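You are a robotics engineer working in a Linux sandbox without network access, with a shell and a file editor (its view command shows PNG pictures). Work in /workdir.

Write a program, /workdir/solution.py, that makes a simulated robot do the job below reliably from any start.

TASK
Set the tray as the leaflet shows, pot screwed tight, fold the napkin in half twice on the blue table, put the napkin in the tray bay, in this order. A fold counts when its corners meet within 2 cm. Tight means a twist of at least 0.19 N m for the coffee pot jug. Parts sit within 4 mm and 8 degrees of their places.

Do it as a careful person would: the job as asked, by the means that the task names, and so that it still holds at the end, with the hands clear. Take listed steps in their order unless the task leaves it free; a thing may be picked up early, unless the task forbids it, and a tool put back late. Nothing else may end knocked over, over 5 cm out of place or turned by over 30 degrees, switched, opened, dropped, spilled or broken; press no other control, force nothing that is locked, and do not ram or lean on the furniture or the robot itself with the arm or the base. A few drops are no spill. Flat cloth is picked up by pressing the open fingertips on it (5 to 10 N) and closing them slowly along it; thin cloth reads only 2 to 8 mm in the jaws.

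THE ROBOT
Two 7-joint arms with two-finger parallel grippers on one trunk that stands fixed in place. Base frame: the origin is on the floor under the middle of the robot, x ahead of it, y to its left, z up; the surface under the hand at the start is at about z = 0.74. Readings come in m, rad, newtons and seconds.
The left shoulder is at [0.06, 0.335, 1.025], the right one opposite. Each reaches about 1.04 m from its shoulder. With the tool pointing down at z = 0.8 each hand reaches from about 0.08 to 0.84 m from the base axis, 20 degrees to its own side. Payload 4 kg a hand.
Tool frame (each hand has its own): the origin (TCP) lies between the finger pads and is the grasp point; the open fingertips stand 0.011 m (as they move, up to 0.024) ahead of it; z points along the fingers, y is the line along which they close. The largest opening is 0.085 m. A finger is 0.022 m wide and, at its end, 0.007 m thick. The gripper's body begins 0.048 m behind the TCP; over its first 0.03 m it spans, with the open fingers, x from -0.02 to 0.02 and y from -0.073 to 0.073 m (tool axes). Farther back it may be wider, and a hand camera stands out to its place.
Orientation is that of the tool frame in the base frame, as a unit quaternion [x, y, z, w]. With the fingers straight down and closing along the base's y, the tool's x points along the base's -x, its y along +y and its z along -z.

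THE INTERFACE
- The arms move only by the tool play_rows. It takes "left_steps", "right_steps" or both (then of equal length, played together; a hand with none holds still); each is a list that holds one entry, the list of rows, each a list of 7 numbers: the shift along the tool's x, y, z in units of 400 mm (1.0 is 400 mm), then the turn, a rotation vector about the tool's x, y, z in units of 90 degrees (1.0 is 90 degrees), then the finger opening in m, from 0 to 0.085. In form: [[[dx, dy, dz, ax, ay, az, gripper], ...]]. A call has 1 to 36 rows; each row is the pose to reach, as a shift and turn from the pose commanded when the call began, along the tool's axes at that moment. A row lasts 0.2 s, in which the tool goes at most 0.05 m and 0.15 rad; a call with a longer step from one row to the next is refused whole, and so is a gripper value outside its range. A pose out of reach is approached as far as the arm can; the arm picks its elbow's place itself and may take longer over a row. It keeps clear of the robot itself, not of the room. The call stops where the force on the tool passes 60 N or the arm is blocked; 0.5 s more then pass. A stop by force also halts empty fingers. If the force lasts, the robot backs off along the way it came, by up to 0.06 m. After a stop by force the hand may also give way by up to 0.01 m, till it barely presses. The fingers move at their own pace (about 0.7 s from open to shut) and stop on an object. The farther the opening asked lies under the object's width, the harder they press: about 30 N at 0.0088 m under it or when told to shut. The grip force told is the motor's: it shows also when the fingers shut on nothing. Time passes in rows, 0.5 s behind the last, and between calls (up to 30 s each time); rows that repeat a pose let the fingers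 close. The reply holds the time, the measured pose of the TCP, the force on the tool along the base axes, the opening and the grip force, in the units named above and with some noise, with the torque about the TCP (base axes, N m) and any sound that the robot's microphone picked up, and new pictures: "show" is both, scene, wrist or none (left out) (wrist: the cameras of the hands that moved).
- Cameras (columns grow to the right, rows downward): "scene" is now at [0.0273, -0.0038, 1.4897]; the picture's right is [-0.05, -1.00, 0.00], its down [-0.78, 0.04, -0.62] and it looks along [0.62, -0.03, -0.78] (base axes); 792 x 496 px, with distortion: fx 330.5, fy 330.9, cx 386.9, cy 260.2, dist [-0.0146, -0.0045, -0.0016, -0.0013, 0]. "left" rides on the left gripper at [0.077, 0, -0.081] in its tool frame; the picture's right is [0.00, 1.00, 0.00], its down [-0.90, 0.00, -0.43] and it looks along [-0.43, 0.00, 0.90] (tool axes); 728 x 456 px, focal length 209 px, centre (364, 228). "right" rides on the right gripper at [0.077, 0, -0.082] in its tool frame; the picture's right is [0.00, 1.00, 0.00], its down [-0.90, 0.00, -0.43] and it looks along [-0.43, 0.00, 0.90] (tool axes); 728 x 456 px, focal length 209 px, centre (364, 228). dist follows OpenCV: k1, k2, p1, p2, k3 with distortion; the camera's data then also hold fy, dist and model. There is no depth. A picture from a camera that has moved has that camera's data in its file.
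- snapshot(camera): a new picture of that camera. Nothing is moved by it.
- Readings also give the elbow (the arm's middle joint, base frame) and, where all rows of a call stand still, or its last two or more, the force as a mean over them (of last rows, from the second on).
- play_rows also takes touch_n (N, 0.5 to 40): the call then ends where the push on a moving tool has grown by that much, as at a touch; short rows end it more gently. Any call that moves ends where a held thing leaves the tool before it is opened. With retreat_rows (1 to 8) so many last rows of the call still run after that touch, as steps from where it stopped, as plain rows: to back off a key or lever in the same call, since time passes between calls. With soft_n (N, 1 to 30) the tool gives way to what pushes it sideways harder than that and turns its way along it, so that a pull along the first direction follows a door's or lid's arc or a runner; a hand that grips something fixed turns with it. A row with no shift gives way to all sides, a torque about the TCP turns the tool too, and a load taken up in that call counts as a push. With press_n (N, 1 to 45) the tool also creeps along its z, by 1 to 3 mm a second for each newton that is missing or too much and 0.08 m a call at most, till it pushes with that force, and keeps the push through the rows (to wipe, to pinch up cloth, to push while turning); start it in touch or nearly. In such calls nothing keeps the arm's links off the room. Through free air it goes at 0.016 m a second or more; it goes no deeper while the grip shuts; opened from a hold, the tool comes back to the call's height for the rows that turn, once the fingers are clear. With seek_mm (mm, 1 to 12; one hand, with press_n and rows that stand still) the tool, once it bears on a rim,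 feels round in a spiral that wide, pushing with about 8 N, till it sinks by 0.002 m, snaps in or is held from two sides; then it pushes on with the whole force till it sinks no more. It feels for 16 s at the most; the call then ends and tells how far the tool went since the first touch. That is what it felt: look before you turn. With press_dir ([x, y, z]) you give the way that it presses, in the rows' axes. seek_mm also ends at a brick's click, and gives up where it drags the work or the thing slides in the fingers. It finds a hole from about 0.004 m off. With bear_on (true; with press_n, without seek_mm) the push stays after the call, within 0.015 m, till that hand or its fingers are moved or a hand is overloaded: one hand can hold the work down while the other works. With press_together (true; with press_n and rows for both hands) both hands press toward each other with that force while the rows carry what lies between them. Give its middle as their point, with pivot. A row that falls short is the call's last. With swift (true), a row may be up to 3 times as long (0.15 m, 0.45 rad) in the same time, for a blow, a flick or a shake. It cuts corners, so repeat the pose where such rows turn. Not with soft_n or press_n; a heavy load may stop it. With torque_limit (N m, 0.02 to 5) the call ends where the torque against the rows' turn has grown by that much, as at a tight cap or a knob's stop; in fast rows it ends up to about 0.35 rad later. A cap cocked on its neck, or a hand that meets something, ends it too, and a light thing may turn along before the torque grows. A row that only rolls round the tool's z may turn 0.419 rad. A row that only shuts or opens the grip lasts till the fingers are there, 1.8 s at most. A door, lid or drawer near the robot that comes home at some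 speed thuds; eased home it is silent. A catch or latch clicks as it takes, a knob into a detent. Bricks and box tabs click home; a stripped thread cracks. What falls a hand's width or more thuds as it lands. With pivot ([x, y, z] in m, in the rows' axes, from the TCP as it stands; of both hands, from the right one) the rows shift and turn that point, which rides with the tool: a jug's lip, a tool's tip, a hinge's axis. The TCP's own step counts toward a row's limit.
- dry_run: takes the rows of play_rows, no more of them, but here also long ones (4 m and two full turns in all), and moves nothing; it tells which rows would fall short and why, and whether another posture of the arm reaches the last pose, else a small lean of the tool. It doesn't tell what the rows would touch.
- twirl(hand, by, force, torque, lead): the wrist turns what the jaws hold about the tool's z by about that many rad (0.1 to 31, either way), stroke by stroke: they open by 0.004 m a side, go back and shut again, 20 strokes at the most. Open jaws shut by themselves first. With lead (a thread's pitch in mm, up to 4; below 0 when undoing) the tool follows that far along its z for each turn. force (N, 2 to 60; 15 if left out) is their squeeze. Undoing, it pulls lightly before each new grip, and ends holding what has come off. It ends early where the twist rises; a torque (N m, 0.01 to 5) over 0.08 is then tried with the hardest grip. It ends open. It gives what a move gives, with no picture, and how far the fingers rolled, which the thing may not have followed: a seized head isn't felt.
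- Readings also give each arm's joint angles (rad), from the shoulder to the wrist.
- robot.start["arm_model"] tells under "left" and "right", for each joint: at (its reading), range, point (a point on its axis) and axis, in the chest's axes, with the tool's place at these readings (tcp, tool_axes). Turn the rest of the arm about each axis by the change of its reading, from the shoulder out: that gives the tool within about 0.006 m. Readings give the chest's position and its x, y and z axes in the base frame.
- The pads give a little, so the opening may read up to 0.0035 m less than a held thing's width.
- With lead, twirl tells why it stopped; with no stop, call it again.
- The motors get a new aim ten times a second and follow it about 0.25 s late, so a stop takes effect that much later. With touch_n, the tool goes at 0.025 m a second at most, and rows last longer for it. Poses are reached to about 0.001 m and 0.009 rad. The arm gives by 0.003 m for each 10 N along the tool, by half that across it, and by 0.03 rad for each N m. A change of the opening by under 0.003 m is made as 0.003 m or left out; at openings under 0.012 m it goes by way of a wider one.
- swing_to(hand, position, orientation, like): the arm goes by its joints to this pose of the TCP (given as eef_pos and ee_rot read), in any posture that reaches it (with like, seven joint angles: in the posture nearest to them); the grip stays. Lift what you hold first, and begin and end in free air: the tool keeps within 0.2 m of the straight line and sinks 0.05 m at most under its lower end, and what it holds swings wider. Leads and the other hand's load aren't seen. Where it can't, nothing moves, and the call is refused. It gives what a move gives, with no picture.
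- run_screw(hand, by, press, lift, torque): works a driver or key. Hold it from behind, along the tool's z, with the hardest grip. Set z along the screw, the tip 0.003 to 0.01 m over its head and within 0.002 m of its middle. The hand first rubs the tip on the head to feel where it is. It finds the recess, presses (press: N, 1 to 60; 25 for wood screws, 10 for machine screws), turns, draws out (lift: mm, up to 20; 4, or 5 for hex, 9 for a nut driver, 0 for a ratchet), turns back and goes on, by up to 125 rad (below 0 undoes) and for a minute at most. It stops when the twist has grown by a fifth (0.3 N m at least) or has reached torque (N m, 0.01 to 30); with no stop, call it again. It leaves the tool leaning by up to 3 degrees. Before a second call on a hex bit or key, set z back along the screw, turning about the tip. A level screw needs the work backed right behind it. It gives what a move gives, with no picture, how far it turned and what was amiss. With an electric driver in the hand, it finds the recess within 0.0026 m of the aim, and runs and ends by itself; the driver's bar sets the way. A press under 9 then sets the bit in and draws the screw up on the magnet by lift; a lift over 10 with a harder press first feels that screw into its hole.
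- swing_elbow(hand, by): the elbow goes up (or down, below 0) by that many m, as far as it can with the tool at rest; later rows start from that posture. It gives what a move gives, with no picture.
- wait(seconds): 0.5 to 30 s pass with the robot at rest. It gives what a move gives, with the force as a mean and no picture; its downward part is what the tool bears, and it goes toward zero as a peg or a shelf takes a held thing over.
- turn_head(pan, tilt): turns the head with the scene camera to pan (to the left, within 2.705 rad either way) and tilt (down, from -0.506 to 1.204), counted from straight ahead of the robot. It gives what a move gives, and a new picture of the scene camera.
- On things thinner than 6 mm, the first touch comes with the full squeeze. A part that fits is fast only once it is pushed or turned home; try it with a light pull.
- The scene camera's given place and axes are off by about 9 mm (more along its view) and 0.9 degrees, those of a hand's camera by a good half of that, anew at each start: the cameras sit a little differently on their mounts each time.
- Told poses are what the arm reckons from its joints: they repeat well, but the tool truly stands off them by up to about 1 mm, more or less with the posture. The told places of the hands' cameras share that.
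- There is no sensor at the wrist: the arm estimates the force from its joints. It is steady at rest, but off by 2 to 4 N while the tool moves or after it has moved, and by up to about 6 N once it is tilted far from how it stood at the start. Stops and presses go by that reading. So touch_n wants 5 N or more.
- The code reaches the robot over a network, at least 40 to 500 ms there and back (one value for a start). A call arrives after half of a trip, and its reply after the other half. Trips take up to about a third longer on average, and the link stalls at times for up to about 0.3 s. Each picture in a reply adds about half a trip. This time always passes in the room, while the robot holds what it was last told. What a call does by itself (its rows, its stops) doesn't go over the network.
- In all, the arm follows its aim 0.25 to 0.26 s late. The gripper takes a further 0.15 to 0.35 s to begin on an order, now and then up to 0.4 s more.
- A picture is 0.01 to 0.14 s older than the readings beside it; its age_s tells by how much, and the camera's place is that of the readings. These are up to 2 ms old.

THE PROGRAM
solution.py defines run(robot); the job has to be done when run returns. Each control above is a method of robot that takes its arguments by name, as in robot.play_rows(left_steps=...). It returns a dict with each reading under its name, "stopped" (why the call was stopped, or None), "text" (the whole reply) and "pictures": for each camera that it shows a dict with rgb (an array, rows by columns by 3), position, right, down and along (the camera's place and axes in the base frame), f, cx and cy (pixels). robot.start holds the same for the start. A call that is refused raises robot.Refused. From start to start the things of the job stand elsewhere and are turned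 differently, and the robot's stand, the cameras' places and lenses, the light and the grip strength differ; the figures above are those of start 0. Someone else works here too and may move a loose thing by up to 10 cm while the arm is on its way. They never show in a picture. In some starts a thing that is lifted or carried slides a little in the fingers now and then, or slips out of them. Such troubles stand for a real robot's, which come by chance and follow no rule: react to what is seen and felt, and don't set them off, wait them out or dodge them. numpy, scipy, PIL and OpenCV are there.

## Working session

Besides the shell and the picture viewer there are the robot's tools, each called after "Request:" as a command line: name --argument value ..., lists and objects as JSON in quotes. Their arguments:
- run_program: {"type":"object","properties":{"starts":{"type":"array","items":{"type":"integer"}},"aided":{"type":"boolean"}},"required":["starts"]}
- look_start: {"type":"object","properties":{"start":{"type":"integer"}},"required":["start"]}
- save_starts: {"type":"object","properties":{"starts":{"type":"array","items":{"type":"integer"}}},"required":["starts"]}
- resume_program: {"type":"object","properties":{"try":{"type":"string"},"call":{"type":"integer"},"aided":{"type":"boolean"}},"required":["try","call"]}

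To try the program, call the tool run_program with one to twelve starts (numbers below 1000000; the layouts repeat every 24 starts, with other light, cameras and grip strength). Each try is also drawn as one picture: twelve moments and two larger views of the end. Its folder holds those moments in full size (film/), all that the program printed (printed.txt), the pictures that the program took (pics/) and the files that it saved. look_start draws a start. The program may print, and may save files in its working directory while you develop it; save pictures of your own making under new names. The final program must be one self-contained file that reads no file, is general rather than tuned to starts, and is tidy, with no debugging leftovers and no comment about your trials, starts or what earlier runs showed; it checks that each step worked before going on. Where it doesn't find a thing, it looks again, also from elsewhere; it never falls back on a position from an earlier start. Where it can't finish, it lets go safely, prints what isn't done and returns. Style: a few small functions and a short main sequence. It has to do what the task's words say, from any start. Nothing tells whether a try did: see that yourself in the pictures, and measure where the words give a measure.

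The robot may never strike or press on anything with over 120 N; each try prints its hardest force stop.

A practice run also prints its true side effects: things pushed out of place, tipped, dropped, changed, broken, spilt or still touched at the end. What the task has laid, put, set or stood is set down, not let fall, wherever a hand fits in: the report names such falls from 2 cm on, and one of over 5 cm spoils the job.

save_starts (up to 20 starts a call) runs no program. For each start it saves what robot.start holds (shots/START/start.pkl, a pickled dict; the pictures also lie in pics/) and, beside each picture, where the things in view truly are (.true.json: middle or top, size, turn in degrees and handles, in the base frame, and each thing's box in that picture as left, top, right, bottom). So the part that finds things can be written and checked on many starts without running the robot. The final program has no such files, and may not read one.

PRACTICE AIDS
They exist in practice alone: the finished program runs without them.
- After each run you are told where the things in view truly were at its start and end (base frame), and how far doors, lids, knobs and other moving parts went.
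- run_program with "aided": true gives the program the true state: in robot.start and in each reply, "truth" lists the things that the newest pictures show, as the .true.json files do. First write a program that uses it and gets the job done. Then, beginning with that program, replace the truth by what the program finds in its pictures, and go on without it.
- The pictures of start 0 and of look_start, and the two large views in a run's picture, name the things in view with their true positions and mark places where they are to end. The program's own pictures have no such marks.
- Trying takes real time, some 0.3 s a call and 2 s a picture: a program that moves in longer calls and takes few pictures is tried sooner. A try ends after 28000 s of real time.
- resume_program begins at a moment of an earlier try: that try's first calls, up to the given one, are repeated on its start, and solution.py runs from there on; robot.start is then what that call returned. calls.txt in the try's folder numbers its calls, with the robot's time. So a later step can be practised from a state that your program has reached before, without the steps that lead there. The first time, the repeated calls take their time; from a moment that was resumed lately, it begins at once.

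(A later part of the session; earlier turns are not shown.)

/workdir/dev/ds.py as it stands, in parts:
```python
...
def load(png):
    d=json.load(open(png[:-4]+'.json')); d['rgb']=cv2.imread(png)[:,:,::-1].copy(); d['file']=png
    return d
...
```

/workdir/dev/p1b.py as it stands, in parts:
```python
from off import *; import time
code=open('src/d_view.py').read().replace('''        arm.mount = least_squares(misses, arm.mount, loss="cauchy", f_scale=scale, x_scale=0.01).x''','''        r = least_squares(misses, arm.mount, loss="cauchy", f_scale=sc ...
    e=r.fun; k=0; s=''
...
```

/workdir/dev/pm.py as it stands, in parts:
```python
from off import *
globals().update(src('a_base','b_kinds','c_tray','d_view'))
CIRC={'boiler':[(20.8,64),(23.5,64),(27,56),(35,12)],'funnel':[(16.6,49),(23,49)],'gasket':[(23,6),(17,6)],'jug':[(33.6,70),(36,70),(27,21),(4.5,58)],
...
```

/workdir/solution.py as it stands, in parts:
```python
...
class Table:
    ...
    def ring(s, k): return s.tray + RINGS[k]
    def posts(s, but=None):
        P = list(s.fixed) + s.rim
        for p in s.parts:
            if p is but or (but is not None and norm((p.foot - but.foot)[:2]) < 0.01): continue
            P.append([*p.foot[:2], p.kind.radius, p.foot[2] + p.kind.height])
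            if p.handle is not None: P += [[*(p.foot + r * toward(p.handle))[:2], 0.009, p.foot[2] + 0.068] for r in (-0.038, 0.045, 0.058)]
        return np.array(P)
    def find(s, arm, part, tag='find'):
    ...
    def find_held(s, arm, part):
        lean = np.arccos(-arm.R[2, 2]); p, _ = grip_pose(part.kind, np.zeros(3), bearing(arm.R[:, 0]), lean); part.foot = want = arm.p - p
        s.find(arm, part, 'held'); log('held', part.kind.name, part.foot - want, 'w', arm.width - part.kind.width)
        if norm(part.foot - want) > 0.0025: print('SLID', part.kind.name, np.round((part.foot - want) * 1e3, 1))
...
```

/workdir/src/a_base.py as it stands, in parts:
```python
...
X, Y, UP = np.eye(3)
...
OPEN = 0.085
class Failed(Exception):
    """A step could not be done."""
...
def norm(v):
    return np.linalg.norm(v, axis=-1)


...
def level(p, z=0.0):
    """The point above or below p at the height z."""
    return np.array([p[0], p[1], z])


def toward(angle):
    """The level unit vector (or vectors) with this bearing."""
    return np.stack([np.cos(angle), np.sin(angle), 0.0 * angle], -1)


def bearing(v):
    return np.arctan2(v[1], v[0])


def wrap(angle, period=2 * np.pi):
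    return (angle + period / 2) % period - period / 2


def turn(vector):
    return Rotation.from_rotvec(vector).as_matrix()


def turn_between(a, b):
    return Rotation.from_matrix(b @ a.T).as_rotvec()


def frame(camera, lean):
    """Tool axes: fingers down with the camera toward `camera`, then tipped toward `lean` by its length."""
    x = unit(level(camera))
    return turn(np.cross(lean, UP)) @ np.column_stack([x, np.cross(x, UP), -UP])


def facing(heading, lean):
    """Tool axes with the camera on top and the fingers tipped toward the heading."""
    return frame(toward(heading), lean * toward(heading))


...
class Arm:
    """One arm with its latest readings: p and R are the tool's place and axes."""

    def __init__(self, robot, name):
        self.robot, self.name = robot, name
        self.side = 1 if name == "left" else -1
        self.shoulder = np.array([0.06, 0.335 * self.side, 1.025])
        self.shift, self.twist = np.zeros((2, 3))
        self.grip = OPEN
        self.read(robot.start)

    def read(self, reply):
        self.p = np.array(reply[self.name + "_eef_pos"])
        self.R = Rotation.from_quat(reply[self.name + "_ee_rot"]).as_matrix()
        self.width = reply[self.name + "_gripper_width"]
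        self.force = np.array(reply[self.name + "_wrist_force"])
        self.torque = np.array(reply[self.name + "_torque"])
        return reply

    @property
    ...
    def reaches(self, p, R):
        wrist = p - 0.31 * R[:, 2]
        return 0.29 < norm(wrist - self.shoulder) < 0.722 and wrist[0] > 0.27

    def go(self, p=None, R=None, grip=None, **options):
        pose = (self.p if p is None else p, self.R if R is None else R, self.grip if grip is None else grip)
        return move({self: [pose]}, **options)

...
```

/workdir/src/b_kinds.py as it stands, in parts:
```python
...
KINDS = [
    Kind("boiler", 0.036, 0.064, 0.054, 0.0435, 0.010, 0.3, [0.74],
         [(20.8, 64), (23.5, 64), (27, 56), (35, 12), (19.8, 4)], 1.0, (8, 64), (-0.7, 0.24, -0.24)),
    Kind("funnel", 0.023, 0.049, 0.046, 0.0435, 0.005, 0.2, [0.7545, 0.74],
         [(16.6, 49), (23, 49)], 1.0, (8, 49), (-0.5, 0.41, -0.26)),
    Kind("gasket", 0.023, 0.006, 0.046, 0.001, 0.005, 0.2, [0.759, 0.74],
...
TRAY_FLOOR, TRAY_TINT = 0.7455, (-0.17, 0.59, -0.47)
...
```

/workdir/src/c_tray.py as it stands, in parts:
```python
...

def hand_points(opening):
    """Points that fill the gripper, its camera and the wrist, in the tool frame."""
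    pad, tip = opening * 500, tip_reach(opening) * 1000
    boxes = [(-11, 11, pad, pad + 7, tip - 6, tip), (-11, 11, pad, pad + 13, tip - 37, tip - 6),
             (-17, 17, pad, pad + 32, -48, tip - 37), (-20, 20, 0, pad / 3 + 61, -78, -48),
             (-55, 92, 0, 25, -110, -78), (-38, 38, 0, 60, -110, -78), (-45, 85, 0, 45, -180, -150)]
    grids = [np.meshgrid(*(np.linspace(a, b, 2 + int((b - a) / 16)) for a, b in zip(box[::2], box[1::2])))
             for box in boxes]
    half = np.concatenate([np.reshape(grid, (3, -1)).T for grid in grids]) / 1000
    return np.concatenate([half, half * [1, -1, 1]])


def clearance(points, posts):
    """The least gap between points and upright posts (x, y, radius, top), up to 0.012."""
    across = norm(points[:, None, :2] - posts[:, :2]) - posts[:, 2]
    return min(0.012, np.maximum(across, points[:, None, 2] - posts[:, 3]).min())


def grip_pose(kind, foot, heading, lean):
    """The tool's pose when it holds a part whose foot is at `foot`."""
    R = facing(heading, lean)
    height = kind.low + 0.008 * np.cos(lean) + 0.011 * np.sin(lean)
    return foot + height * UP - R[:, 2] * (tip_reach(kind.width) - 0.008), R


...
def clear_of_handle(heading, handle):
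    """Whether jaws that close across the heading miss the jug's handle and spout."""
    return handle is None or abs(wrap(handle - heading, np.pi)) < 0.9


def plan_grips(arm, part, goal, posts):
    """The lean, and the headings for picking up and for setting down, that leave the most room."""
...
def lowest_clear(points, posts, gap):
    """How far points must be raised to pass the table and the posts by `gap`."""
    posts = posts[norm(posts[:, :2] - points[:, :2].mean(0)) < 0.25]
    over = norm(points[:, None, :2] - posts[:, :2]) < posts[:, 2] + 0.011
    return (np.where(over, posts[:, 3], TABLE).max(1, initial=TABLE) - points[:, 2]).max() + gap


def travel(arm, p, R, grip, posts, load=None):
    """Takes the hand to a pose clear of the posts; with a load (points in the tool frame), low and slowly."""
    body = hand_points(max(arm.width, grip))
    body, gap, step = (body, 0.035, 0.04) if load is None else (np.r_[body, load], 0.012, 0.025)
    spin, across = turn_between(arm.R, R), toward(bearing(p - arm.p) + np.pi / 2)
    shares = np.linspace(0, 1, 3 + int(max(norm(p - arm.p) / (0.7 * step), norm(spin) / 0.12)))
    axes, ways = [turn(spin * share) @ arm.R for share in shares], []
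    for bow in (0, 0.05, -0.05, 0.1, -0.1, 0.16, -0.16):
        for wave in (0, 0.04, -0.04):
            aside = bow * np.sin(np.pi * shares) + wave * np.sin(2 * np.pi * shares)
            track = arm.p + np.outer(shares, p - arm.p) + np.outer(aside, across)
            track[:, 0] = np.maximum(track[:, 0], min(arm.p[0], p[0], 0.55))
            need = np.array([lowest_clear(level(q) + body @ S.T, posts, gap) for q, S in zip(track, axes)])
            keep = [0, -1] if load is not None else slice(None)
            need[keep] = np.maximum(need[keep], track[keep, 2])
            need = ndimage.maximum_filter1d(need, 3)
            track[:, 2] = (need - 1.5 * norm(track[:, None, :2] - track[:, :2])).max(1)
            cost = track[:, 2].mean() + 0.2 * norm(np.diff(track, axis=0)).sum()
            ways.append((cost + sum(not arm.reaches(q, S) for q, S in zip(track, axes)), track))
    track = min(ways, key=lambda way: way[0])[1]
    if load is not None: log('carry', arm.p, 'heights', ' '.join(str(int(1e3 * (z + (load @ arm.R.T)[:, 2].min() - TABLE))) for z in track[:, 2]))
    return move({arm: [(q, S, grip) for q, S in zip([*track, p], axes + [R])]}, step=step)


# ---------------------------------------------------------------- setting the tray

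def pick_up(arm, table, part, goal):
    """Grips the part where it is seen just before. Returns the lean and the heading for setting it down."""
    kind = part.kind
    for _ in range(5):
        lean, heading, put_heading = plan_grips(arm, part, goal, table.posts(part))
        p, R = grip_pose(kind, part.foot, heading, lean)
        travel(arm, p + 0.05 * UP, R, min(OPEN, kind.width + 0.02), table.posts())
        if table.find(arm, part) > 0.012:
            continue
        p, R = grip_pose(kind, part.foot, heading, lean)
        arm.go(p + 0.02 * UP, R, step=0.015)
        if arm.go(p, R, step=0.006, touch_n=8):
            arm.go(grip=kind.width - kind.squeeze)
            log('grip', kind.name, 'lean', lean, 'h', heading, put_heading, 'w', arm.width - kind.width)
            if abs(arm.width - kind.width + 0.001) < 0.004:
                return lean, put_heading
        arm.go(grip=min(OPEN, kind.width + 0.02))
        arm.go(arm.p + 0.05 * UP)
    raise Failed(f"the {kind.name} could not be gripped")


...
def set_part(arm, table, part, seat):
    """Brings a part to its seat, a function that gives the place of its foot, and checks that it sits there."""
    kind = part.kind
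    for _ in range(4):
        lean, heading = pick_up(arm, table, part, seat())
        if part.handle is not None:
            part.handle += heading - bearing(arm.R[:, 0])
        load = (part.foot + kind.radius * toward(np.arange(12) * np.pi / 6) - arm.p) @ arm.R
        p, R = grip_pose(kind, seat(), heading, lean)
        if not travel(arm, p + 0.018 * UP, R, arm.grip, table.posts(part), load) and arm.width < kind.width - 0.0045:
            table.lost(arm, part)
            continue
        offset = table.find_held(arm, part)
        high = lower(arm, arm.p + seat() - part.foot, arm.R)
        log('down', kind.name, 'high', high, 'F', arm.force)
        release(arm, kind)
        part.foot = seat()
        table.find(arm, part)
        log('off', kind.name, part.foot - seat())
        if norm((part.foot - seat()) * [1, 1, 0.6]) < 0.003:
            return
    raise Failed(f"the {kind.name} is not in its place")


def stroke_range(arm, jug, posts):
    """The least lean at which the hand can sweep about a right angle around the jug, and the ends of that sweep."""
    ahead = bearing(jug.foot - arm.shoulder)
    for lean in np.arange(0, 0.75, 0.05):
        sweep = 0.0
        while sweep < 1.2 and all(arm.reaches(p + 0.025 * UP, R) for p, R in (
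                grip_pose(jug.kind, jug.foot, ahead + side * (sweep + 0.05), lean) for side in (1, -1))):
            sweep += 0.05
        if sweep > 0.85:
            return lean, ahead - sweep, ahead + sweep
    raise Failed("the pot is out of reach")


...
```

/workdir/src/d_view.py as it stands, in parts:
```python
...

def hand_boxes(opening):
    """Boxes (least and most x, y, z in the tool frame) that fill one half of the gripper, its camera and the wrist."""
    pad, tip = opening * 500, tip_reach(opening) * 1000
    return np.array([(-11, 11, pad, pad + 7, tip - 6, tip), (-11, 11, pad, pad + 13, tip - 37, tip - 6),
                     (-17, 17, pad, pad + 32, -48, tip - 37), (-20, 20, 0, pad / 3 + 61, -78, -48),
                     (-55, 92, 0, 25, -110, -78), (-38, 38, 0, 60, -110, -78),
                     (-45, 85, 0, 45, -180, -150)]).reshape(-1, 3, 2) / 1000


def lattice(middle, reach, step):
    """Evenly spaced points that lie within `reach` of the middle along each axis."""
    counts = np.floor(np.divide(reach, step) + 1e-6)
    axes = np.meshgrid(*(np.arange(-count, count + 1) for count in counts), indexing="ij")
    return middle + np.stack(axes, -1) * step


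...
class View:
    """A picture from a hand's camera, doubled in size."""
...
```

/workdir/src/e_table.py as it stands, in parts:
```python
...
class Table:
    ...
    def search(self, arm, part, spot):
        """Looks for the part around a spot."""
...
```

```bash
cd /workdir; python - <<'E'
s=open('src/c_tray.py').read()
a=s.index('def hand_points'); b=s.index('def clearance'); c=s.index('# ---------------------------------------------------------------- setting the tray')
d=open('src/d_view.py').read(); i=d.index('def hand_boxes'); j=d.index('def lattice')
plan=s[:a]+d[i:j]+'''def hand_points(opening):
    """Points that fill the gripper, its camera and the wrist, in the tool frame."""
    grids = [np.meshgrid(*(np.linspace(a, b, 2 + int((b - a) / 0.016)) for a, b in box)) for box in hand_boxes(opening)]
    half = np.concatenate([np.reshape(grid, (3, -1)).T for grid in grids])
    return np.concatenate([half, half * [1, -1, 1]])


'''+s[b:c]
a=plan.index('def travel')
plan=plan[:a]+'''def travel(arm, p, R, grip, posts):
    """Takes the hand to a pose, clear of the posts. A load goes low and slowly, and stays above what is under it."""
    body, gap, step = hand_points(max(arm.width, grip)), 0.035, 0.04
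    if arm.load:
        foot = arm.load.foot + arm.load.kind.radius * toward(np.arange(12) * np.pi / 6) @ turn(-arm.load.tilt)
        body, gap, step = np.r_[body, (foot - arm.p) @ arm.R], 0.012, 0.025
    spin, across = turn_between(arm.R, R), toward(bearing(p - arm.p) + np.pi / 2)
    shares = np.linspace(0, 1, 3 + int(max(norm(p - arm.p) / (0.7 * step), norm(spin) / 0.12)))
    axes, ways = [turn(spin * share) @ arm.R for share in shares], []
    for bow in (0, 0.05, -0.05, 0.1, -0.1, 0.16, -0.16):
        for wave in (0, 0.04, -0.04):
            aside = bow * np.sin(np.pi * shares) + wave * np.sin(2 * np.pi * shares)
            track = arm.p + np.outer(shares, p - arm.p) + np.outer(aside, across)
            track[:, 0] = np.maximum(track[:, 0], min(arm.p[0], p[0], 0.55))
            need = np.array([lowest_clear(level(q) + body @ S.T, posts, gap) for q, S in zip(track, axes)])
            keep = [0, -1] if arm.load else slice(None)
            need[keep] = np.maximum(need[keep], track[keep, 2])
            need = ndimage.maximum_filter1d(need, 3)
            track[:, 2] = (need - 1.5 * norm(track[:, None, :2] - track[:, :2])).max(1)
            cost = track[:, 2].mean() + 0.2 * norm(np.diff(track, axis=0)).sum()
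            ways.append((cost + sum(not arm.reaches(q, S) for q, S in zip(track, axes)), track))
    poses = [(q, S, grip) for q, S in zip(min(ways, key=lambda way: way[0])[1], axes)]
    return move({arm: poses if arm.load else poses + [(p, R, grip)]}, step=step)


'''
open('src/c_plan.py','w').write(plan)
open('src/d_view.py','w').write(d[:i]+d[j:])
s=open('src/a_base.py').read()
s=s.replace("""        self.grip = OPEN
        self.read""","""        self.grip, self.load = OPEN, None
        self.read""").replace('''        self.p = np.array(reply[self.name + "_eef_pos"])
        self.R = Rotation.from_quat(reply[self.name + "_ee_rot"]).as_matrix()
        self.width = reply[self.name + "_gripper_width"]
        self.force = np.array(reply[self.name + "_wrist_force"])
        self.torque = np.array(reply[self.name + "_torque"])
        return reply
''','''        p, R = np.array(reply[self.name + "_eef_pos"]), Rotation.from_quat(reply[self.name + "_ee_rot"]).as_matrix()
        if self.load:
            self.load.follow(self.p, p, R @ self.R.T)
        self.p, self.R, self.width = p, R, reply[self.name + "_gripper_width"]
        self.force, self.torque = np.array([reply[self.name + "_wrist_force"], reply[self.name + "_torque"]])
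        self.holds = reply[self.name + "_grip_force"] > 2
''').replace('"""One arm with its latest readings: p and R are the tool\'s place and axes."""','"""One arm with its latest readings: p and R are the tool\'s place and axes, load is the part in its fingers."""')
open('src/a_base.py','w').write(s)
s=open('src/b_kinds.py').read().rstrip()+'''

    def follow(self, before, after, spin):
        """Moves along with a hand that has gone from one place to another and turned."""
        self.foot, self.tilt = after + spin @ (self.foot - before), np.cross(UP, spin @ turn(self.tilt) @ UP)
        if self.handle is not None:
            self.handle = bearing(spin @ toward(self.handle))


'''
open('src/b_kinds.py','w').write(s)
E
rm src/c_tray.py; sed -i "s/'c_tray'/'c_plan'/" dev/pm.py dev/q*.py
cat > src/f_tray.py <<'E'
# ---------------------------------------------------------------- setting the tray

def pick_up(arm, table, part, goal):
    """Grips the part where it is seen just before. Returns the tool's axes for setting it down at the goal."""
    kind, opening = part.kind, min(OPEN, part.kind.width + 0.02)
    for _ in range(6):
        lean, heading, put_heading = plan_grips(arm, part, goal, table.posts(part))
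        p, R = grip_pose(kind, part.foot, heading, lean)
        travel(arm, p + 0.05 * UP, R, opening, table.posts())
        if table.find(arm, part) > 0.012 or norm(arm.p - p - 0.05 * UP) > 0.01:
            continue
        p, R = grip_pose(kind, part.foot, heading, lean)
        arm.go(p + 0.02 * UP, R, step=0.015)
        if arm.go(p, R, step=0.006, touch_n=8):
            arm.go(grip=kind.width - kind.squeeze)
            log('grip', kind.name, 'lean', lean, 'h', heading, put_heading, 'w', arm.width - kind.width, arm.holds)
            if arm.holds and abs(arm.width - kind.width + 0.001) < 0.005:
                arm.load = part
                part.foot = part.foot - arm.R[:, 1] * (arm.R[:, 1] @ (part.foot - arm.p))
                return facing(put_heading, lean)
        release(arm, opening)
    raise Failed(f"the {kind.name} could not be gripped")


def release(arm, opening):
    arm.load = None
    move({arm: [(arm.p, arm.R, opening), (arm.p + 0.05 * UP, arm.R, opening)]}, step=0.02)


def pose_for(arm, foot, R):
    """The tool's pose, near the axes R, at which its load stands upright with its foot at this place."""
    R = turn(-np.cross(UP, R @ arm.R.T @ turn(arm.load.tilt) @ UP)) @ R
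    return foot + R @ arm.R.T @ (arm.p - arm.load.foot), R


def put_down(arm, table, part, seat, R):
    """Carries the held part over its seat, sees how it lies in the fingers and lowers it till it rests."""
    for attempt in range(6):
        arrived = travel(arm, *pose_for(arm, seat() + 0.018 * UP, R), arm.grip, table.posts(part))
        if not arm.holds:
            return
        if not (arrived and table.find_held(arm, part) and norm(part.tilt) < 0.03) and attempt < 5:
            continue
        p, R = pose_for(arm, seat(), arm.R)
        arm.go(level(p, arm.p[2]), R)
        if arm.go(p + 0.009 * UP, R, step=0.005, touch_n=8):
            arm.go(p - 0.005 * UP, R, step=0.0025, touch_n=6)
        log('down', part.kind.name, 'high', arm.p[2] - p[2], 'F', arm.force, arm.holds)
        if not arm.holds or arm.p[2] - p[2] < 0.003 or attempt >= 2:
            return


def set_part(arm, table, part, seat):
    """Brings a part to its seat, a function that gives the place of its foot, and checks that it sits there."""
    kind = part.kind
    for _ in range(5):
        put_down(arm, table, part, seat, pick_up(arm, table, part, seat()))
        slipped = not arm.holds
        release(arm, min(OPEN, kind.width + 0.012))
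        if slipped:
            table.search(arm, part, part.foot)
        else:
            part.foot, part.tilt = seat(), np.zeros(3)
            table.find(arm, part, 0.005, 0.008)
        log('off', kind.name, part.foot - seat())
        if norm((part.foot - seat()) * [1, 1, 0.6]) < 0.0035:
            part.foot = level((part.foot + seat()) / 2, seat()[2])
            return
    raise Failed(f"the {kind.name} is not in its place")


def stroke_range(arm, jug):
    """The least lean at which the hand can sweep about a right angle around the jug, and the ends of that sweep."""
    ahead = bearing(jug.foot - arm.shoulder)
    for lean in np.arange(0, 0.75, 0.05):
        sweep = 0.0
        while sweep < 1.2 and all(arm.reaches(p + 0.025 * UP, R) for p, R in (
                grip_pose(jug.kind, jug.foot, ahead + side * (sweep + 0.05), lean) for side in (1, -1))):
            sweep += 0.05
        if sweep > 0.85:
            return lean, ahead - sweep, ahead + sweep
    raise Failed("the pot is out of reach")


def stroke(arm, jug, angle, sink=0.0, press=0):
    """Grips the jug between its handle and spout and turns it by as much of the angle as one sweep gives.

    It sinks by `sink` for each radian, or is gripped deep and pressed down with `press` newtons.
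    Returns the angle made and the twist that was felt at its end.
    """
    def at(heading, rise, grip):
        return (*grip_pose(jug.kind, jug.foot + rise * UP, heading, lean), grip)

    lean, least, most = stroke_range(arm, jug)
    start, stop = (least, most) if angle > 0 else (most, least)
    heading = next(h for h in np.linspace(start, stop, 50) if clear_of_handle(h, jug.handle))
    angle = np.sign(angle) * min(abs(angle), abs(stop - heading))
    back = [at(h, 0.025, OPEN) for h in np.linspace(bearing(arm.R[:, 0]), heading, 12)]
    move({arm: back + [at(heading, -0.022 if press else 0, OPEN)]}, step=0.03)
    arm.go(grip=0.0 if press else jug.kind.width - jug.kind.squeeze)
    options = dict(press_n=press, press_dir=(-UP @ arm.R).tolist()) if press else {}
    if press:
        arm.go(**options)
    rise, twist = arm.p[2] - at(heading, 0, 0)[0][2], arm.torque[2]
    steps = np.linspace(0, angle, 2 + int(abs(angle) / (0.06 if press else 0.125)))[1:]
    move({arm: [at(heading + step, rise + sink * step, arm.grip) for step in steps]}, **options)
    angle, twist = wrap(bearing(arm.R[:, 0]) - heading), arm.torque[2] - twist
    log('stroke', lean, heading, angle, 'w', arm.width, 'F', arm.force, 'T', arm.torque, twist, 'rise', rise)
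    jug.handle, jug.foot = jug.handle + angle, jug.foot + sink * angle * UP
    move({arm: [(arm.p, arm.R, OPEN), at(heading + angle, 0.025, OPEN)]}, step=0.03)
    return angle, twist


def spin_jug(arm, jug, angle, sink=0.0):
    for _ in range(16):
        if abs(angle) > 0.03:
            angle -= stroke(arm, jug, angle, sink)[0]


def screw_jug(arm, table, jug, boiler):
    """Runs the jug down its thread, then tightens it while pressing the pot down, so that the boiler holds."""
    spin_jug(arm, jug, -12.2, sink=0.0005)
    for _ in range(4):
        table.find(arm, jug, 0.004, 0.004)
        jug.foot[2] = boiler.foot[2] + 0.057
        angle, twist = stroke(arm, jug, -0.85, press=18)
        if twist > 0.3:
            return
    raise Failed("the jug is not tight")


def point_handle(arm, table, jug, direction, within):
    """Turns the whole pot till its handle points that way."""
    lean, least, most = stroke_range(arm, jug)
    travel(arm, *grip_pose(jug.kind, jug.foot + 0.03 * UP, np.clip(bearing(arm.R[:, 0]), least, most), lean), OPEN,
           table.posts(jug) if norm((arm.p - jug.foot)[:2]) < 0.03 else table.posts())
    for _ in range(4):
        table.find(arm, jug, 0.004)
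        if abs(wrap(direction - jug.handle)) < within:
            return
        spin_jug(arm, jug, wrap(direction - jug.handle))
    raise Failed("the pot's handle does not point as the leaflet shows")


def set_tray(arm, table):
    boiler, funnel, gasket, jug, pot_lid, bowl, bowl_lid, cup, other_cup = table.parts
    set_part(arm, table, boiler, lambda: table.ring(0))
    set_part(arm, table, funnel, lambda: boiler.foot + 0.016 * UP)
    set_part(arm, table, gasket, lambda: boiler.foot + 0.0635 * UP)
    set_part(arm, table, jug, lambda: boiler.foot + 0.062 * UP)
    screw_jug(arm, table, jug, boiler)
    point_handle(arm, table, jug, table.heading, 0.4)
    set_part(arm, table, pot_lid, lambda: jug.foot + 0.064 * UP)
    set_part(arm, table, bowl, lambda: table.ring(1))
    set_part(arm, table, bowl_lid, lambda: bowl.foot + 0.029 * UP)
    set_part(arm, table, cup, lambda: table.ring(2))
    set_part(arm, table, other_cup, lambda: table.ring(3))
    point_handle(arm, table, jug, table.heading - np.pi / 2, 0.07)


E
cat > src/x_log.py <<'E'
import json
TRUE = dict(zip([k.name for k in KINDS], ['coffee pot boiler', 'coffee funnel', 'filter gasket', 'coffee pot jug', 'coffee pot lid', 'blue sugar bowl', 'sugar bowl lid', 'demitasse']))
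REC, LAST = [], {'truth': []}
def fmt(x):
    if isinstance(x, np.ndarray): return '[' + ' '.join(f'{v:.4g}' for v in (np.round(x * 1e3, 1) if abs(x).max() < 0.03 else np.round(x, 3)).ravel()) + ']'
    return f'{round(x, 4):.4g}' if isinstance(x, float) else str(x)
def log(*a): open('log.txt', 'a').write(f"{LAST['r']['time']:.0f} " + ' '.join(map(fmt, a)) + '\n')
_move, _read, _view = move, Arm.read, View.__init__
def move(paths, **kw):
    ok = _move(paths, **kw)
    if not ok and ('touch_n' not in kw or not LAST['r']['stopped']): log('NOT OK', *[x for a, p in paths.items() for x in (a.name, a.p - p[-1][0], np.round(LAST['r'][a.name + '_joint angles'], 2))], LAST['r']['stopped'])
    return ok
def read(s, r): LAST['r'] = r; return _read(s, r)
class Spy:
    def __init__(s, robot): s.robot = robot
    def __getattr__(s, n): return getattr(s.robot, n)
    def snapshot(s, camera):
        r = LAST['snap'] = s.robot.snapshot(camera=camera); LAST['truth'] = r.get('truth', []); return r
def view(s, arm):
    _view(s, arm); import sys
    REC.append(dict(tag=sys._getframe(1).f_code.co_name, t=LAST['r']['time'], cam=arm.name, position=list(map(float, s.told_eye)), p=arm.p.tolist(), R=arm.R.tolist(), w=arm.width, truth=LAST['truth'], cal=[arm.shift.tolist(), arm.twist.tolist()]))
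    json.dump(REC, open('rec.json', 'w'))
Arm.read, View.__init__ = read, view
def tfoot(t):
    p = level(t['centre'], t['centre'][2] - t['size'][2] / 2)
    return p - 0.010 * toward(np.radians(t['yaw'])) if 'jug' in t['name'] else p
def compare(name):
    f = getattr(Table, name)
    def g(s, arm, part, *a):
        r = f(s, arm, part, *a); c = [t for t in LAST['truth'] if t['name'] == TRUE[part.kind.name]]
        if c:
            t = min(c, key=lambda t: norm(tfoot(t) - part.foot)); h = part.kind.height / 2 * UP
            tr = [u for u in LAST['truth'] if u['name'] == 'coffee tray']
            log('    ERR', name, part.kind.name, part.foot + turn(part.tilt) @ h - h - tfoot(t), 'tilt', round(np.degrees(norm(part.tilt))), t['tilt'], 'true-tray', np.round((tfoot(t) - level(tr[0]['centre'], TRAY_FLOOR)) * 1e3, 1) if tr else '', 'tray', s.tray - level(tr[0]['centre'], TRAY_FLOOR) if tr else '',
                *(['handle', round(np.degrees(wrap(part.handle))), t['yaw']] if part.handle is not None else []))
        return r
    setattr(Table, name, g)
for _n in ('find', 'find_held', 'search'): compare(_n)
E
cat > src/y_tray.py <<'E'
def run(robot):
    robot = Spy(robot); left, right = Arm(robot, 'left'), Arm(robot, 'right')
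    try: table = Table(left, right); set_tray(right, table)
    except Failed as e: print('FAILED', e)
    right.go(right.p + 0.03 * UP - 0.1 * X); View(right)
E
cat src/{a_base,b_kinds,c_plan,d_view,e_table,f_tray,x_log,y_tray}.py > solution.py; python -c "import solution"
```

```text
(no output)
```

Request:
run_program --starts '[96,97,98,99,100,101]' --aided true

```text
start 96: the program ran to its end; ended at 437 s after 167 calls; force stops 0; side effects: none; picture: runs/041_start96/film.png
truly, at the start (base frame, m): coffee pot boiler middle [0.812, 0.027, 0.772], turned -70.0 degrees; coffee funnel middle [0.53, -0.155, 0.779], turned -90.0 degrees; filter gasket middle [0.53, -0.225, 0.762], turned -90.0 degrees; coffee pot lid middle [0.706, 0.012, 0.757], turned -91.0 degrees; demitasse middle [0.522, -0.329, 0.762], turned 122.0 degrees; demitasse middle [0.596, -0.518, 0.762], turned -87.0 degrees; blue sugar bowl middle [0.537, 0.089, 0.758], turned -120.0 degrees; sugar bowl lid middle [0.626, 0.066, 0.755], turned -86.0 degrees; coffee pot jug middle [0.532, -0.05, 0.775], turned 90.0 degrees; napkin middle [0.713, 0.273, 0.74], its own corners [[0.57, 0.443, 0.741], [0.545, 0.142, 0.741], [0.847, 0.11, 0.741], [0.872, 0.411, 0.742]], 100% lying open; blue table top [0.815, 0.0, 0.74], turned -90.0 degrees; tray bay top [0.72, -0.332, 0.745], turned -90.0 degrees; funnel rest middle [0.53, -0.19, 0.759], turned -90.0 degrees; coffee tray middle [0.72, -0.25, 0.75], turned -90.0 degrees
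truly, at the end (base frame, m): coffee pot boiler middle [0.772, -0.113, 0.778], turned -150.0 degrees; coffee pot lid middle [0.66, -0.038, 0.77], turned -94.0 degrees; demitasse middle [0.522, -0.329, 0.762], turned 122.0 degrees; demitasse middle [0.596, -0.518, 0.762], turned -87.0 degrees; blue sugar bowl middle [0.537, 0.089, 0.758], turned -120.0 degrees; sugar bowl lid middle [0.626, 0.066, 0.755], turned -86.0 degrees; coffee pot jug middle [0.782, -0.112, 0.838], turned 1.0 degrees; napkin middle [0.713, 0.273, 0.74], its own corners [[0.57, 0.443, 0.741], [0.545, 0.142, 0.741], [0.847, 0.11, 0.741], [0.872, 0.411, 0.742]], 100% lying open; blue table top [0.815, 0.0, 0.74], turned -90.0 degrees; tray bay top [0.72, -0.332, 0.745], turned -90.0 degrees; funnel rest middle [0.53, -0.19, 0.759], turned -89.0 degrees
FAILED the pot lid is not to be seen

start 97: the program ran to its end; ended at 448 s after 190 calls; force stops 0; side effects: none; picture: runs/041_start97/film.png
truly, at the start (base frame, m): coffee pot boiler middle [0.785, 0.073, 0.772], turned -69.0 degrees; coffee funnel middle [0.477, -0.16, 0.779], turned -94.0 degrees; filter gasket middle [0.472, -0.23, 0.762], turned -94.0 degrees; coffee pot lid middle [0.684, 0.039, 0.757], turned -86.0 degrees; demitasse middle [0.499, -0.344, 0.762], turned -148.0 degrees; demitasse middle [0.492, -0.431, 0.762], turned 122.0 degrees; blue sugar bowl middle [0.485, 0.039, 0.758], turned -88.0 degrees; sugar bowl lid middle [0.588, 0.067, 0.755], turned 145.0 degrees; coffee pot jug middle [0.481, -0.056, 0.775], turned 4.0 degrees; napkin middle [0.599, 0.327, 0.74], its own corners [[0.413, 0.447, 0.741], [0.477, 0.152, 0.741], [0.775, 0.211, 0.741], [0.711, 0.506, 0.742]], 100%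 lying open; blue table top [0.765, 0.0, 0.74], turned -90.0 degrees; tray bay top [0.67, -0.332, 0.745], turned -90.0 degrees; funnel rest middle [0.474, -0.195, 0.759], turned -94.0 degrees; coffee tray middle [0.67, -0.25, 0.75], turned -90.0 degrees
truly, at the end (base frame, m): coffee pot boiler middle [0.723, -0.112, 0.778], turned -73.0 degrees; coffee pot lid middle [0.723, -0.113, 0.884], turned -96.0 degrees; demitasse middle [0.609, -0.102, 0.768], turned -127.0 degrees; demitasse middle [0.609, -0.182, 0.768], turned 163.0 degrees; blue sugar bowl middle [0.736, -0.186, 0.764], turned -58.0 degrees; sugar bowl lid middle [0.737, -0.187, 0.79], turned 175.0 degrees; coffee pot jug middle [0.734, -0.112, 0.838], turned 0.0 degrees; napkin middle [0.599, 0.327, 0.74], its own corners [[0.413, 0.447, 0.741], [0.477, 0.152, 0.741], [0.775, 0.211, 0.741], [0.711, 0.506, 0.742]], 100% lying open; blue table top [0.765, 0.0, 0.74], turned -90.0 degrees; tray bay top [0.67, -0.332, 0.745], turned -90.0 degrees; funnel rest middle [0.474, -0.195, 0.759], turned -94.0 degrees; coffee tray middle [0.67, -0.25, 0.75], turned -90.0 degrees; coffee tray leaflet middle [0.907, -0.218, 0.873], turned -91.0 degrees
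FAILED the jug is not to be seen

start 98: the program ran to its end; ended at 464 s after 188 calls; force stops 0; side effects: none; picture: runs/041_start98/film.png
truly, at the start (base frame, m): coffee pot boiler middle [0.703, 0.123, 0.772], turned -106.0 degrees; coffee funnel middle [0.445, -0.117, 0.765], turned -4.0 degrees; filter gasket middle [0.41, -0.194, 0.762], turned -89.0 degrees; coffee pot lid middle [0.6, 0.07, 0.757], turned -90.0 degrees; demitasse middle [0.424, -0.275, 0.762], turned -94.0 degrees; demitasse middle [0.419, -0.346, 0.762], turned -2.0 degrees; blue sugar bowl middle [0.447, 0.119, 0.758], turned -54.0 degrees; sugar bowl lid middle [0.522, 0.14, 0.755], turned -95.0 degrees; coffee pot jug middle [0.422, 0.011, 0.775], turned -155.0 degrees; napkin middle [0.539, 0.376, 0.74], its own corners [[0.402, 0.551, 0.741], [0.366, 0.251, 0.741], [0.667, 0.208, 0.741], [0.703, 0.508, 0.742]], 100% lying open; blue table top [0.715, 0.05, 0.74], turned -90.0 degrees; tray bay top [0.62, -0.282, 0.745], turned -90.0 degrees; funnel rest middle [0.41, -0.159, 0.759], turned -89.0 degrees; coffee tray middle [0.62, -0.2, 0.75], turned -90.0 degrees
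truly, at the end (base frame, m): coffee pot boiler middle [0.672, -0.061, 0.778], turned 55.0 degrees; coffee funnel middle [0.672, -0.061, 0.787], turned 169.0 degrees; filter gasket middle [0.671, -0.062, 0.812], turned 63.0 degrees; coffee pot lid middle [0.672, -0.061, 0.884], turned -110.0 degrees; demitasse middle [0.558, -0.051, 0.768], turned -113.0 degrees; demitasse middle [0.559, -0.132, 0.768], turned 66.0 degrees; blue sugar bowl middle [0.686, -0.137, 0.764], turned -34.0 degrees; sugar bowl lid middle [0.685, -0.136, 0.79], turned -85.0 degrees; coffee pot jug middle [0.682, -0.06, 0.838], turned 7.0 degrees; napkin middle [0.539, 0.376, 0.74], its own corners [[0.402, 0.551, 0.741], [0.366, 0.251, 0.741], [0.667, 0.208, 0.741], [0.703, 0.508, 0.742]], 100% lying open; blue table top [0.715, 0.05, 0.74], turned -90.0 degrees; tray bay top [0.62, -0.282, 0.745], turned -90.0 degrees; coffee tray middle [0.62, -0.2, 0.75], turned -90.0 degrees; funnel rest middle [0.41, -0.159, 0.759], turned -89.0 degrees; coffee tray leaflet middle [0.889, -0.183, 0.873], turned -89.0 degrees
FAILED the jug is not to be seen

start 99: the program did not end by itself; ended at 32 s after 19 calls; force stops 0; side effects: none; picture: runs/041_start99/film.png
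truly, at the start (base frame, m): coffee pot boiler middle [0.829, -0.126, 0.772], turned -115.0 degrees; coffee funnel middle [0.52, -0.388, 0.779], turned -96.0 degrees; filter gasket middle [0.512, -0.458, 0.762], turned -96.0 degrees; coffee pot lid middle [0.722, -0.093, 0.757], turned -93.0 degrees; demitasse middle [0.642, -0.683, 0.762], turned 11.0 degrees; demitasse middle [0.537, -0.553, 0.762], turned 161.0 degrees; blue sugar bowl middle [0.548, -0.074, 0.758], turned -85.0 degrees; sugar bowl lid middle [0.624, -0.128, 0.755], turned -107.0 degrees; coffee pot jug middle [0.529, -0.2, 0.775], turned 96.0 degrees; napkin middle [0.678, 0.186, 0.74], its own corners [[0.57, 0.38, 0.741], [0.487, 0.089, 0.741], [0.778, 0.0, 0.741], [0.86, 0.291, 0.742]], 100% lying open; blue table top [0.815, -0.15, 0.74], turned -90.0 degrees; tray bay top [0.72, -0.482, 0.745], turned -90.0 degrees; funnel rest middle [0.516, -0.423, 0.759], turned -96.0 degrees; coffee tray middle [0.72, -0.4, 0.75], turned -90.0 degrees
truly, at the end (base frame, m): coffee pot boiler middle [0.829, -0.126, 0.772], turned -115.0 degrees; coffee funnel middle [0.52, -0.388, 0.779], turned -96.0 degrees; filter gasket middle [0.512, -0.458, 0.762], turned -96.0 degrees; coffee pot lid middle [0.722, -0.093, 0.757], turned -93.0 degrees; demitasse middle [0.642, -0.683, 0.762], turned 11.0 degrees; demitasse middle [0.537, -0.553, 0.762], turned 161.0 degrees; blue sugar bowl middle [0.548, -0.074, 0.758], turned -85.0 degrees; sugar bowl lid middle [0.624, -0.128, 0.755], turned -107.0 degrees; coffee pot jug middle [0.529, -0.2, 0.775], turned 96.0 degrees; napkin middle [0.678, 0.186, 0.74], its own corners [[0.57, 0.38, 0.741], [0.487, 0.089, 0.741], [0.778, 0.0, 0.741], [0.86, 0.291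, 0.742]], 100% lying open; blue table top [0.815, -0.15, 0.74], turned -90.0 degrees; tray bay top [0.72, -0.482, 0.745], turned -90.0 degrees; funnel rest middle [0.516, -0.423, 0.759], turned -96.0 degrees; coffee tray middle [0.72, -0.4, 0.75], turned -90.0 degrees; coffee tray leaflet middle [0.999, -0.43, 0.873], turned -102.0 degrees

start 100: the program ran to its end; ended at 543 s after 207 calls; force stops 0; side effects: none; picture: runs/041_start100/film.png
truly, at the start (base frame, m): coffee pot boiler middle [0.702, -0.025, 0.772], turned -80.0 degrees; coffee funnel middle [0.523, -0.033, 0.765], turned 0.0 degrees; filter gasket middle [0.457, -0.351, 0.762], turned -83.0 degrees; coffee pot lid middle [0.605, -0.033, 0.757], turned -92.0 degrees; demitasse middle [0.429, -0.601, 0.762], turned 44.0 degrees; demitasse middle [0.407, -0.434, 0.762], turned -42.0 degrees; blue sugar bowl middle [0.402, 0.029, 0.758], turned -92.0 degrees; sugar bowl lid middle [0.604, 0.043, 0.755], turned 86.0 degrees; coffee pot jug middle [0.413, -0.094, 0.775], turned -115.0 degrees; napkin middle [0.547, 0.244, 0.74], its own corners [[0.394, 0.404, 0.741], [0.387, 0.102, 0.741], [0.691, 0.09, 0.741], [0.697, 0.392, 0.742]], 100% lying open; blue table top [0.715, -0.05, 0.74], turned -90.0 degrees; tray bay top [0.62, -0.382, 0.745], turned -90.0 degrees; funnel rest middle [0.452, -0.316, 0.759], turned -83.0 degrees; coffee tray middle [0.62, -0.3, 0.75], turned -90.0 degrees
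truly, at the end (base frame, m): coffee pot boiler middle [0.672, -0.162, 0.778], turned 48.0 degrees; coffee funnel middle [0.671, -0.162, 0.787], turned 128.0 degrees; coffee pot lid middle [0.67, -0.163, 0.884], turned -102.0 degrees; demitasse middle [0.558, -0.231, 0.768], turned 114.0 degrees; demitasse middle [0.559, -0.152, 0.768], turned 38.0 degrees; blue sugar bowl middle [0.685, -0.237, 0.764], turned -72.0 degrees; sugar bowl lid middle [0.686, -0.238, 0.79], turned 116.0 degrees; coffee pot jug middle [0.682, -0.161, 0.838], turned 3.0 degrees; napkin middle [0.547, 0.244, 0.74], its own corners [[0.394, 0.404, 0.741], [0.387, 0.102, 0.741], [0.691, 0.09, 0.741], [0.697, 0.392, 0.742]], 100% lying open; blue table top [0.715, -0.05, 0.74], turned -90.0 degrees; tray bay top [0.62, -0.382, 0.745], turned -90.0 degrees; coffee tray middle [0.62, -0.3, 0.75], turned -90.0 degrees; funnel rest middle [0.452, -0.316, 0.759], turned -83.0 degrees; coffee tray leaflet middle [0.91, -0.174, 0.873], turned -85.0 degrees
FAILED the jug is not to be seen

start 101: the program ran to its end; ended at 467 s after 200 calls; force stops 0; side effects: none; picture: runs/041_start101/film.png
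truly, at the start (base frame, m): coffee pot boiler middle [0.7, -0.075, 0.772], turned -90.0 degrees; coffee funnel middle [0.425, -0.244, 0.779], turned -86.0 degrees; filter gasket middle [0.43, -0.314, 0.762], turned -86.0 degrees; coffee pot lid middle [0.603, -0.097, 0.757], turned -91.0 degrees; demitasse middle [0.455, -0.478, 0.762], turned -108.0 degrees; demitasse middle [0.472, -0.63, 0.762], turned 56.0 degrees; blue sugar bowl middle [0.847, -0.047, 0.758], turned 162.0 degrees; sugar bowl lid middle [0.548, -0.012, 0.755], turned -84.0 degrees; coffee pot jug middle [0.41, -0.106, 0.775], turned 100.0 degrees; napkin middle [0.571, 0.205, 0.74], its own corners [[0.374, 0.306, 0.741], [0.467, 0.019, 0.741], [0.758, 0.107, 0.741], [0.664, 0.394, 0.742]], 100% lying open; blue table top [0.715, -0.1, 0.74], turned -90.0 degrees; tray bay top [0.62, -0.432, 0.745], turned -90.0 degrees; coffee tray middle [0.62, -0.35, 0.75], turned -90.0 degrees; funnel rest middle [0.427, -0.279, 0.759], turned -86.0 degrees; coffee tray leaflet middle [0.889, -0.34, 0.873], turned -96.0 degrees
truly, at the end (base frame, m): coffee pot boiler middle [0.672, -0.211, 0.778], turned -160.0 degrees; coffee pot lid middle [0.672, -0.211, 0.884], turned -101.0 degrees; demitasse middle [0.559, -0.202, 0.768], turned -74.0 degrees; demitasse middle [0.559, -0.282, 0.768], turned 96.0 degrees; blue sugar bowl middle [0.686, -0.286, 0.764], turned -152.0 degrees; sugar bowl lid middle [0.687, -0.287, 0.79], turned -54.0 degrees; coffee pot jug middle [0.682, -0.212, 0.838], turned -1.0 degrees; napkin middle [0.571, 0.205, 0.74], its own corners [[0.374, 0.306, 0.741], [0.467, 0.019, 0.741], [0.758, 0.107, 0.741], [0.664, 0.394, 0.742]], 100% lying open; blue table top [0.715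, -0.1, 0.74], turned -90.0 degrees; tray bay top [0.62, -0.432, 0.745], turned -90.0 degrees; funnel rest middle [0.427, -0.279, 0.759], turned -86.0 degrees; coffee tray middle [0.62, -0.35, 0.75], turned -90.0 degrees; coffee tray leaflet middle [0.889, -0.34, 0.873], turned -96.0 degrees
FAILED the jug is not to be seen
```

```bash
cd /workdir; ls runs/041_start99; cat runs/041_start99/printed.txt; tail -3 runs/041_start99/calls.txt; cat runs/041_start99/log.txt | head; cat runs/041_start96/log.txt | cut -c1-220
```

```text
calls.txt
film
film.png
pics
printed.txt
rec.json
solution.py
17 32.0 s play_rows
18 32.1 s snapshot
19 32.3 s snapshot
38   fit funnel 0.5958
38   fit bowl lid 0.4613
38   fit cup 0.4754
38   fit pot lid 0.481
38   fit gasket 0.4652
38   fit cup 0.4627
38   fit jug 0.4561
38   fit sugar bowl 0.409
38   fit boiler 0.2545
44   fit boiler 0.3348
44     ERR find boiler [0.1 0.7 0] tilt 0 0 true-tray [92 277 -5.5] tray [-0.7 0.3 0]
52 grip boiler lean 0.4 h 0.5236 0.3491 w 0 True
56   held boiler 0.321 [-1.5 1.3 0] tray 0.2814
56     ERR find_held boiler [0.2 0.6 0.7] tilt 0 0 true-tray [51 138 26.5] tray [-0 0.6 0]
65 down boiler high 0.0008 F [0.5 1.1 -2.4] True
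67   fit boiler 0.3509
67     ERR find boiler [0.3 -0.2 1.3] tilt 0 0 true-tray [52 139 0.5] tray [-0 0.6 0]
67 off boiler [0.1 0.1 1.8]
75   fit funnel 0.5029
75     ERR find funnel [0.3 0.6 -0] tilt 0 0 true-tray [-190 95 9] tray [-0 0.6 0]
83 grip funnel lean 0.2 h 0.6981 0.3491 w -0.0004 True
89   held funnel 0.3852 [-21.9 -12.5 0] tray 0.3628
89     ERR find_held funnel [-0.3 0.2 0.6] tilt 0 0 true-tray [52 138 76] tray [0.2 -0.4 0]
98 down funnel high 0.0045 F [0.4 0.3 0] True
100   held funnel 0.3761 [-22.2 -9.4 0] tray 0.314
100     ERR find_held funnel [0.8 0.4 1] tilt 0 0 true-tray [52 138 33] tray [0.3 -0.8 0]
106 down funnel high 0.005 F [0.2 0.4 -0.7] True
109   held funnel 0.3617 [16.4 -0.7 0] tray 0.3271
109     ERR find_held funnel [1 0.3 0.5] tilt 0 0 true-tray [51 139 32] tray [0.4 -0.3 0]
115 down funnel high 0.0043 F [0.3 0.5 0.5] True
118   fit funnel 0.4392
118     ERR find funnel [1.6 0.8 3.9] tilt 0 0 true-tray [52 138 17] tray [0.4 -0.3 0]
118 off funnel [1.3 0.1 4.9]
125   fit gasket 0.4579
125     ERR find gasket [0.1 0.7 0] tilt 0 0 true-tray [-190 25 13.5] tray [0.4 -0.3 0]
132 grip gasket lean 0.2 h 0.6981 0.3491 w -0.0024 True
138   held gasket 0.3622 [-4.6 22.7 0] tray 0.3175
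138     ERR find_held gasket [-0.3 0.5 -0.7] tilt 0 1 true-tray [52 138 80.5] tray [0.4 -0.9 0]
146 down gasket high 0.0002 F [0.1 0.7 -0.9] True
148   fit gasket 0.4152
148     ERR find gasket [0.5 0.4 0.9] tilt 0 0 true-tray [52 139 63.5] tray [0.4 -0.9 0]
148 off gasket [0.2 0.6 0.9]
156   fit jug 0.4015
156     ERR find jug [-0 0.2 0] tilt 0 0 true-tray [-188 190 -5.5] tray [0.4 -0.9 0] handle 91 90
163 grip jug lean 0.2 h 0.6981 0.3491 w -0.001 True
169   held jug 0.4079 [0 0 0] tray 0.2205
169     ERR find_held jug [0 0.5 0.6] tilt 0 0 true-tray [52.7 139.5 81.5] tray [-0 -1.1 0] handle 71 71
176 down jug high 0.0015 F [0.1 1.1 -0.7] True
179   fit jug 0.3739
179     ERR find jug [0.7 0 0.6] tilt 0 0 true-tray [52.7 138.5 62.5] tray [-0 -1.1 0] handle 70 71
179 off jug [1.1 -0.2 1.1]
190 stroke 0.25 1.154 -1.704 w 0.0728 F [0.4 0.4 -1] T [-0.26 -0.23 -0.16] -0.18 rise 0.0008
202 stroke 0.25 0.4255 -0.9718 w 0.072 F [0.5 -0.8 1.4] T [-0.28 -0.37 -0.06] 0.02 rise 0.0008
218 stroke 0.25 1.154 -1.696 w 0.0728 F [-2.2 -0.5 -0.3] T [-0.27 0.04 -0.09] -0.08 rise -0
231 stroke 0.25 0.8765 -1.426 w 0.0716 F [0.8 -0.4 1.6] T [-0.33 -0.23 0.04] -0.09 rise 0.0004
246 stroke 0.25 1.154 -1.698 w 0.0728 F [-0.5 -0.1 4.2] T [-0.19 -0.27 -0.12] -0.14 rise 0
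260 stroke 0.25 0.9112 -1.46 w 0.072 F [0.3 0.3 1.3] T [-0.28 -0.29 0.1] 0.15 rise 0.0005
274 stroke 0.25 1.154 -1.703 w 0.0728 F [0.4 1.5 1.7] T [-0.41 -0.23 -0.12] 0.02 rise 0.001
286 stroke 0.25 0.8765 -1.415 w 0.0716 F [-1.3 0.4 3.9] T [-0.36 -0.15 0.11] 0.06 rise 0.0011
300 stroke 0.25 1.154 -0.1206 w 0.0728 F [-0.7 2.4 2.7] T [-0.2 -0.2 0.1] 0.2 rise 0.0018
302   fit jug 0.3729
302     ERR find jug [0.6 1.1 0.4] tilt 0 0 true-tray [52.5 139 57.5] tray [-0 -1.1 0] handle 93 93
315 stroke 0.25 1.156 -0.8265 w 0.0716 F [-1.7 -2.7 18.4] T [-0.17 -0.18 0.55] 0.64 rise -0.0224
319 NOT OK right [-2.5 0.5 -16.6] [0.22 1.05 -0.24 0.71 0.23 1.17 -0.08] None
321   fit jug 0.3556
321     ERR find jug [-0.2 -0.3 -0.5] tilt 0 0 true-tray [51.7 139.2 57.5] tray [-0 -1.1 0] handle 51 51
331 stroke 0.25 1.205 -0.8863 w 0.0709 F [2 -0.7 -0.3] T [-0.27 -0.26 -0.18] -0.26 rise -0.0001
333   fit jug 0.3639
333     ERR find jug [-0.1 -0.3 -0.5] tilt 0 0 true-tray [52 137.8 57.5] tray [-0 -1.1 0] handle 2 1
340   fit pot lid 0.4738
340     ERR find pot lid [0.5 0.1 0] tilt 0 0 true-tray [-14 262 -5.5] tray [-0 -1.1 0]
347 grip pot lid lean 0.3 h 0.5236 0.3491 w 0.0015 True
350 NOT OK right [-0.129 0.041 -0.112] [0.27 0.82 -0.23 1.47 0.27 0.57 -0.14] stopped in row 9 (right hand): the held thing left the tool; the commanded pose is now the measured one
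364   search pot lid 0.0703 [0.524 -0.158 0.74]
381   search pot lid 0.1335 [0.528 -0.156 0.746]
381   fit pot lid 0.2427
381     ERR search pot lid [-0.129 -0.118 -0.005] tilt 0 30 true-tray [-60 212 7.5] tray [-0 -1.1 0]
381 off pot lid [-0.241 -0.043 -0.119]
389   fit pot lid 0.2117
389     ERR find pot lid [-0.128 -0.116 -0.005] tilt 0 30 true-tray [-60 212 7.5] tray [-0 -1.1 0]
396 grip pot lid lean 0.3 h 0.3491 0.3491 w 0.0152 True
402   fit pot lid 0.1698
415   search pot lid 0.0224 [0.546 -0.224 0.748]
432   search pot lid 0.0313 [0.537 -0.15 0.74]
cat: runs/041_start99/log.txt: No such file or directory
```

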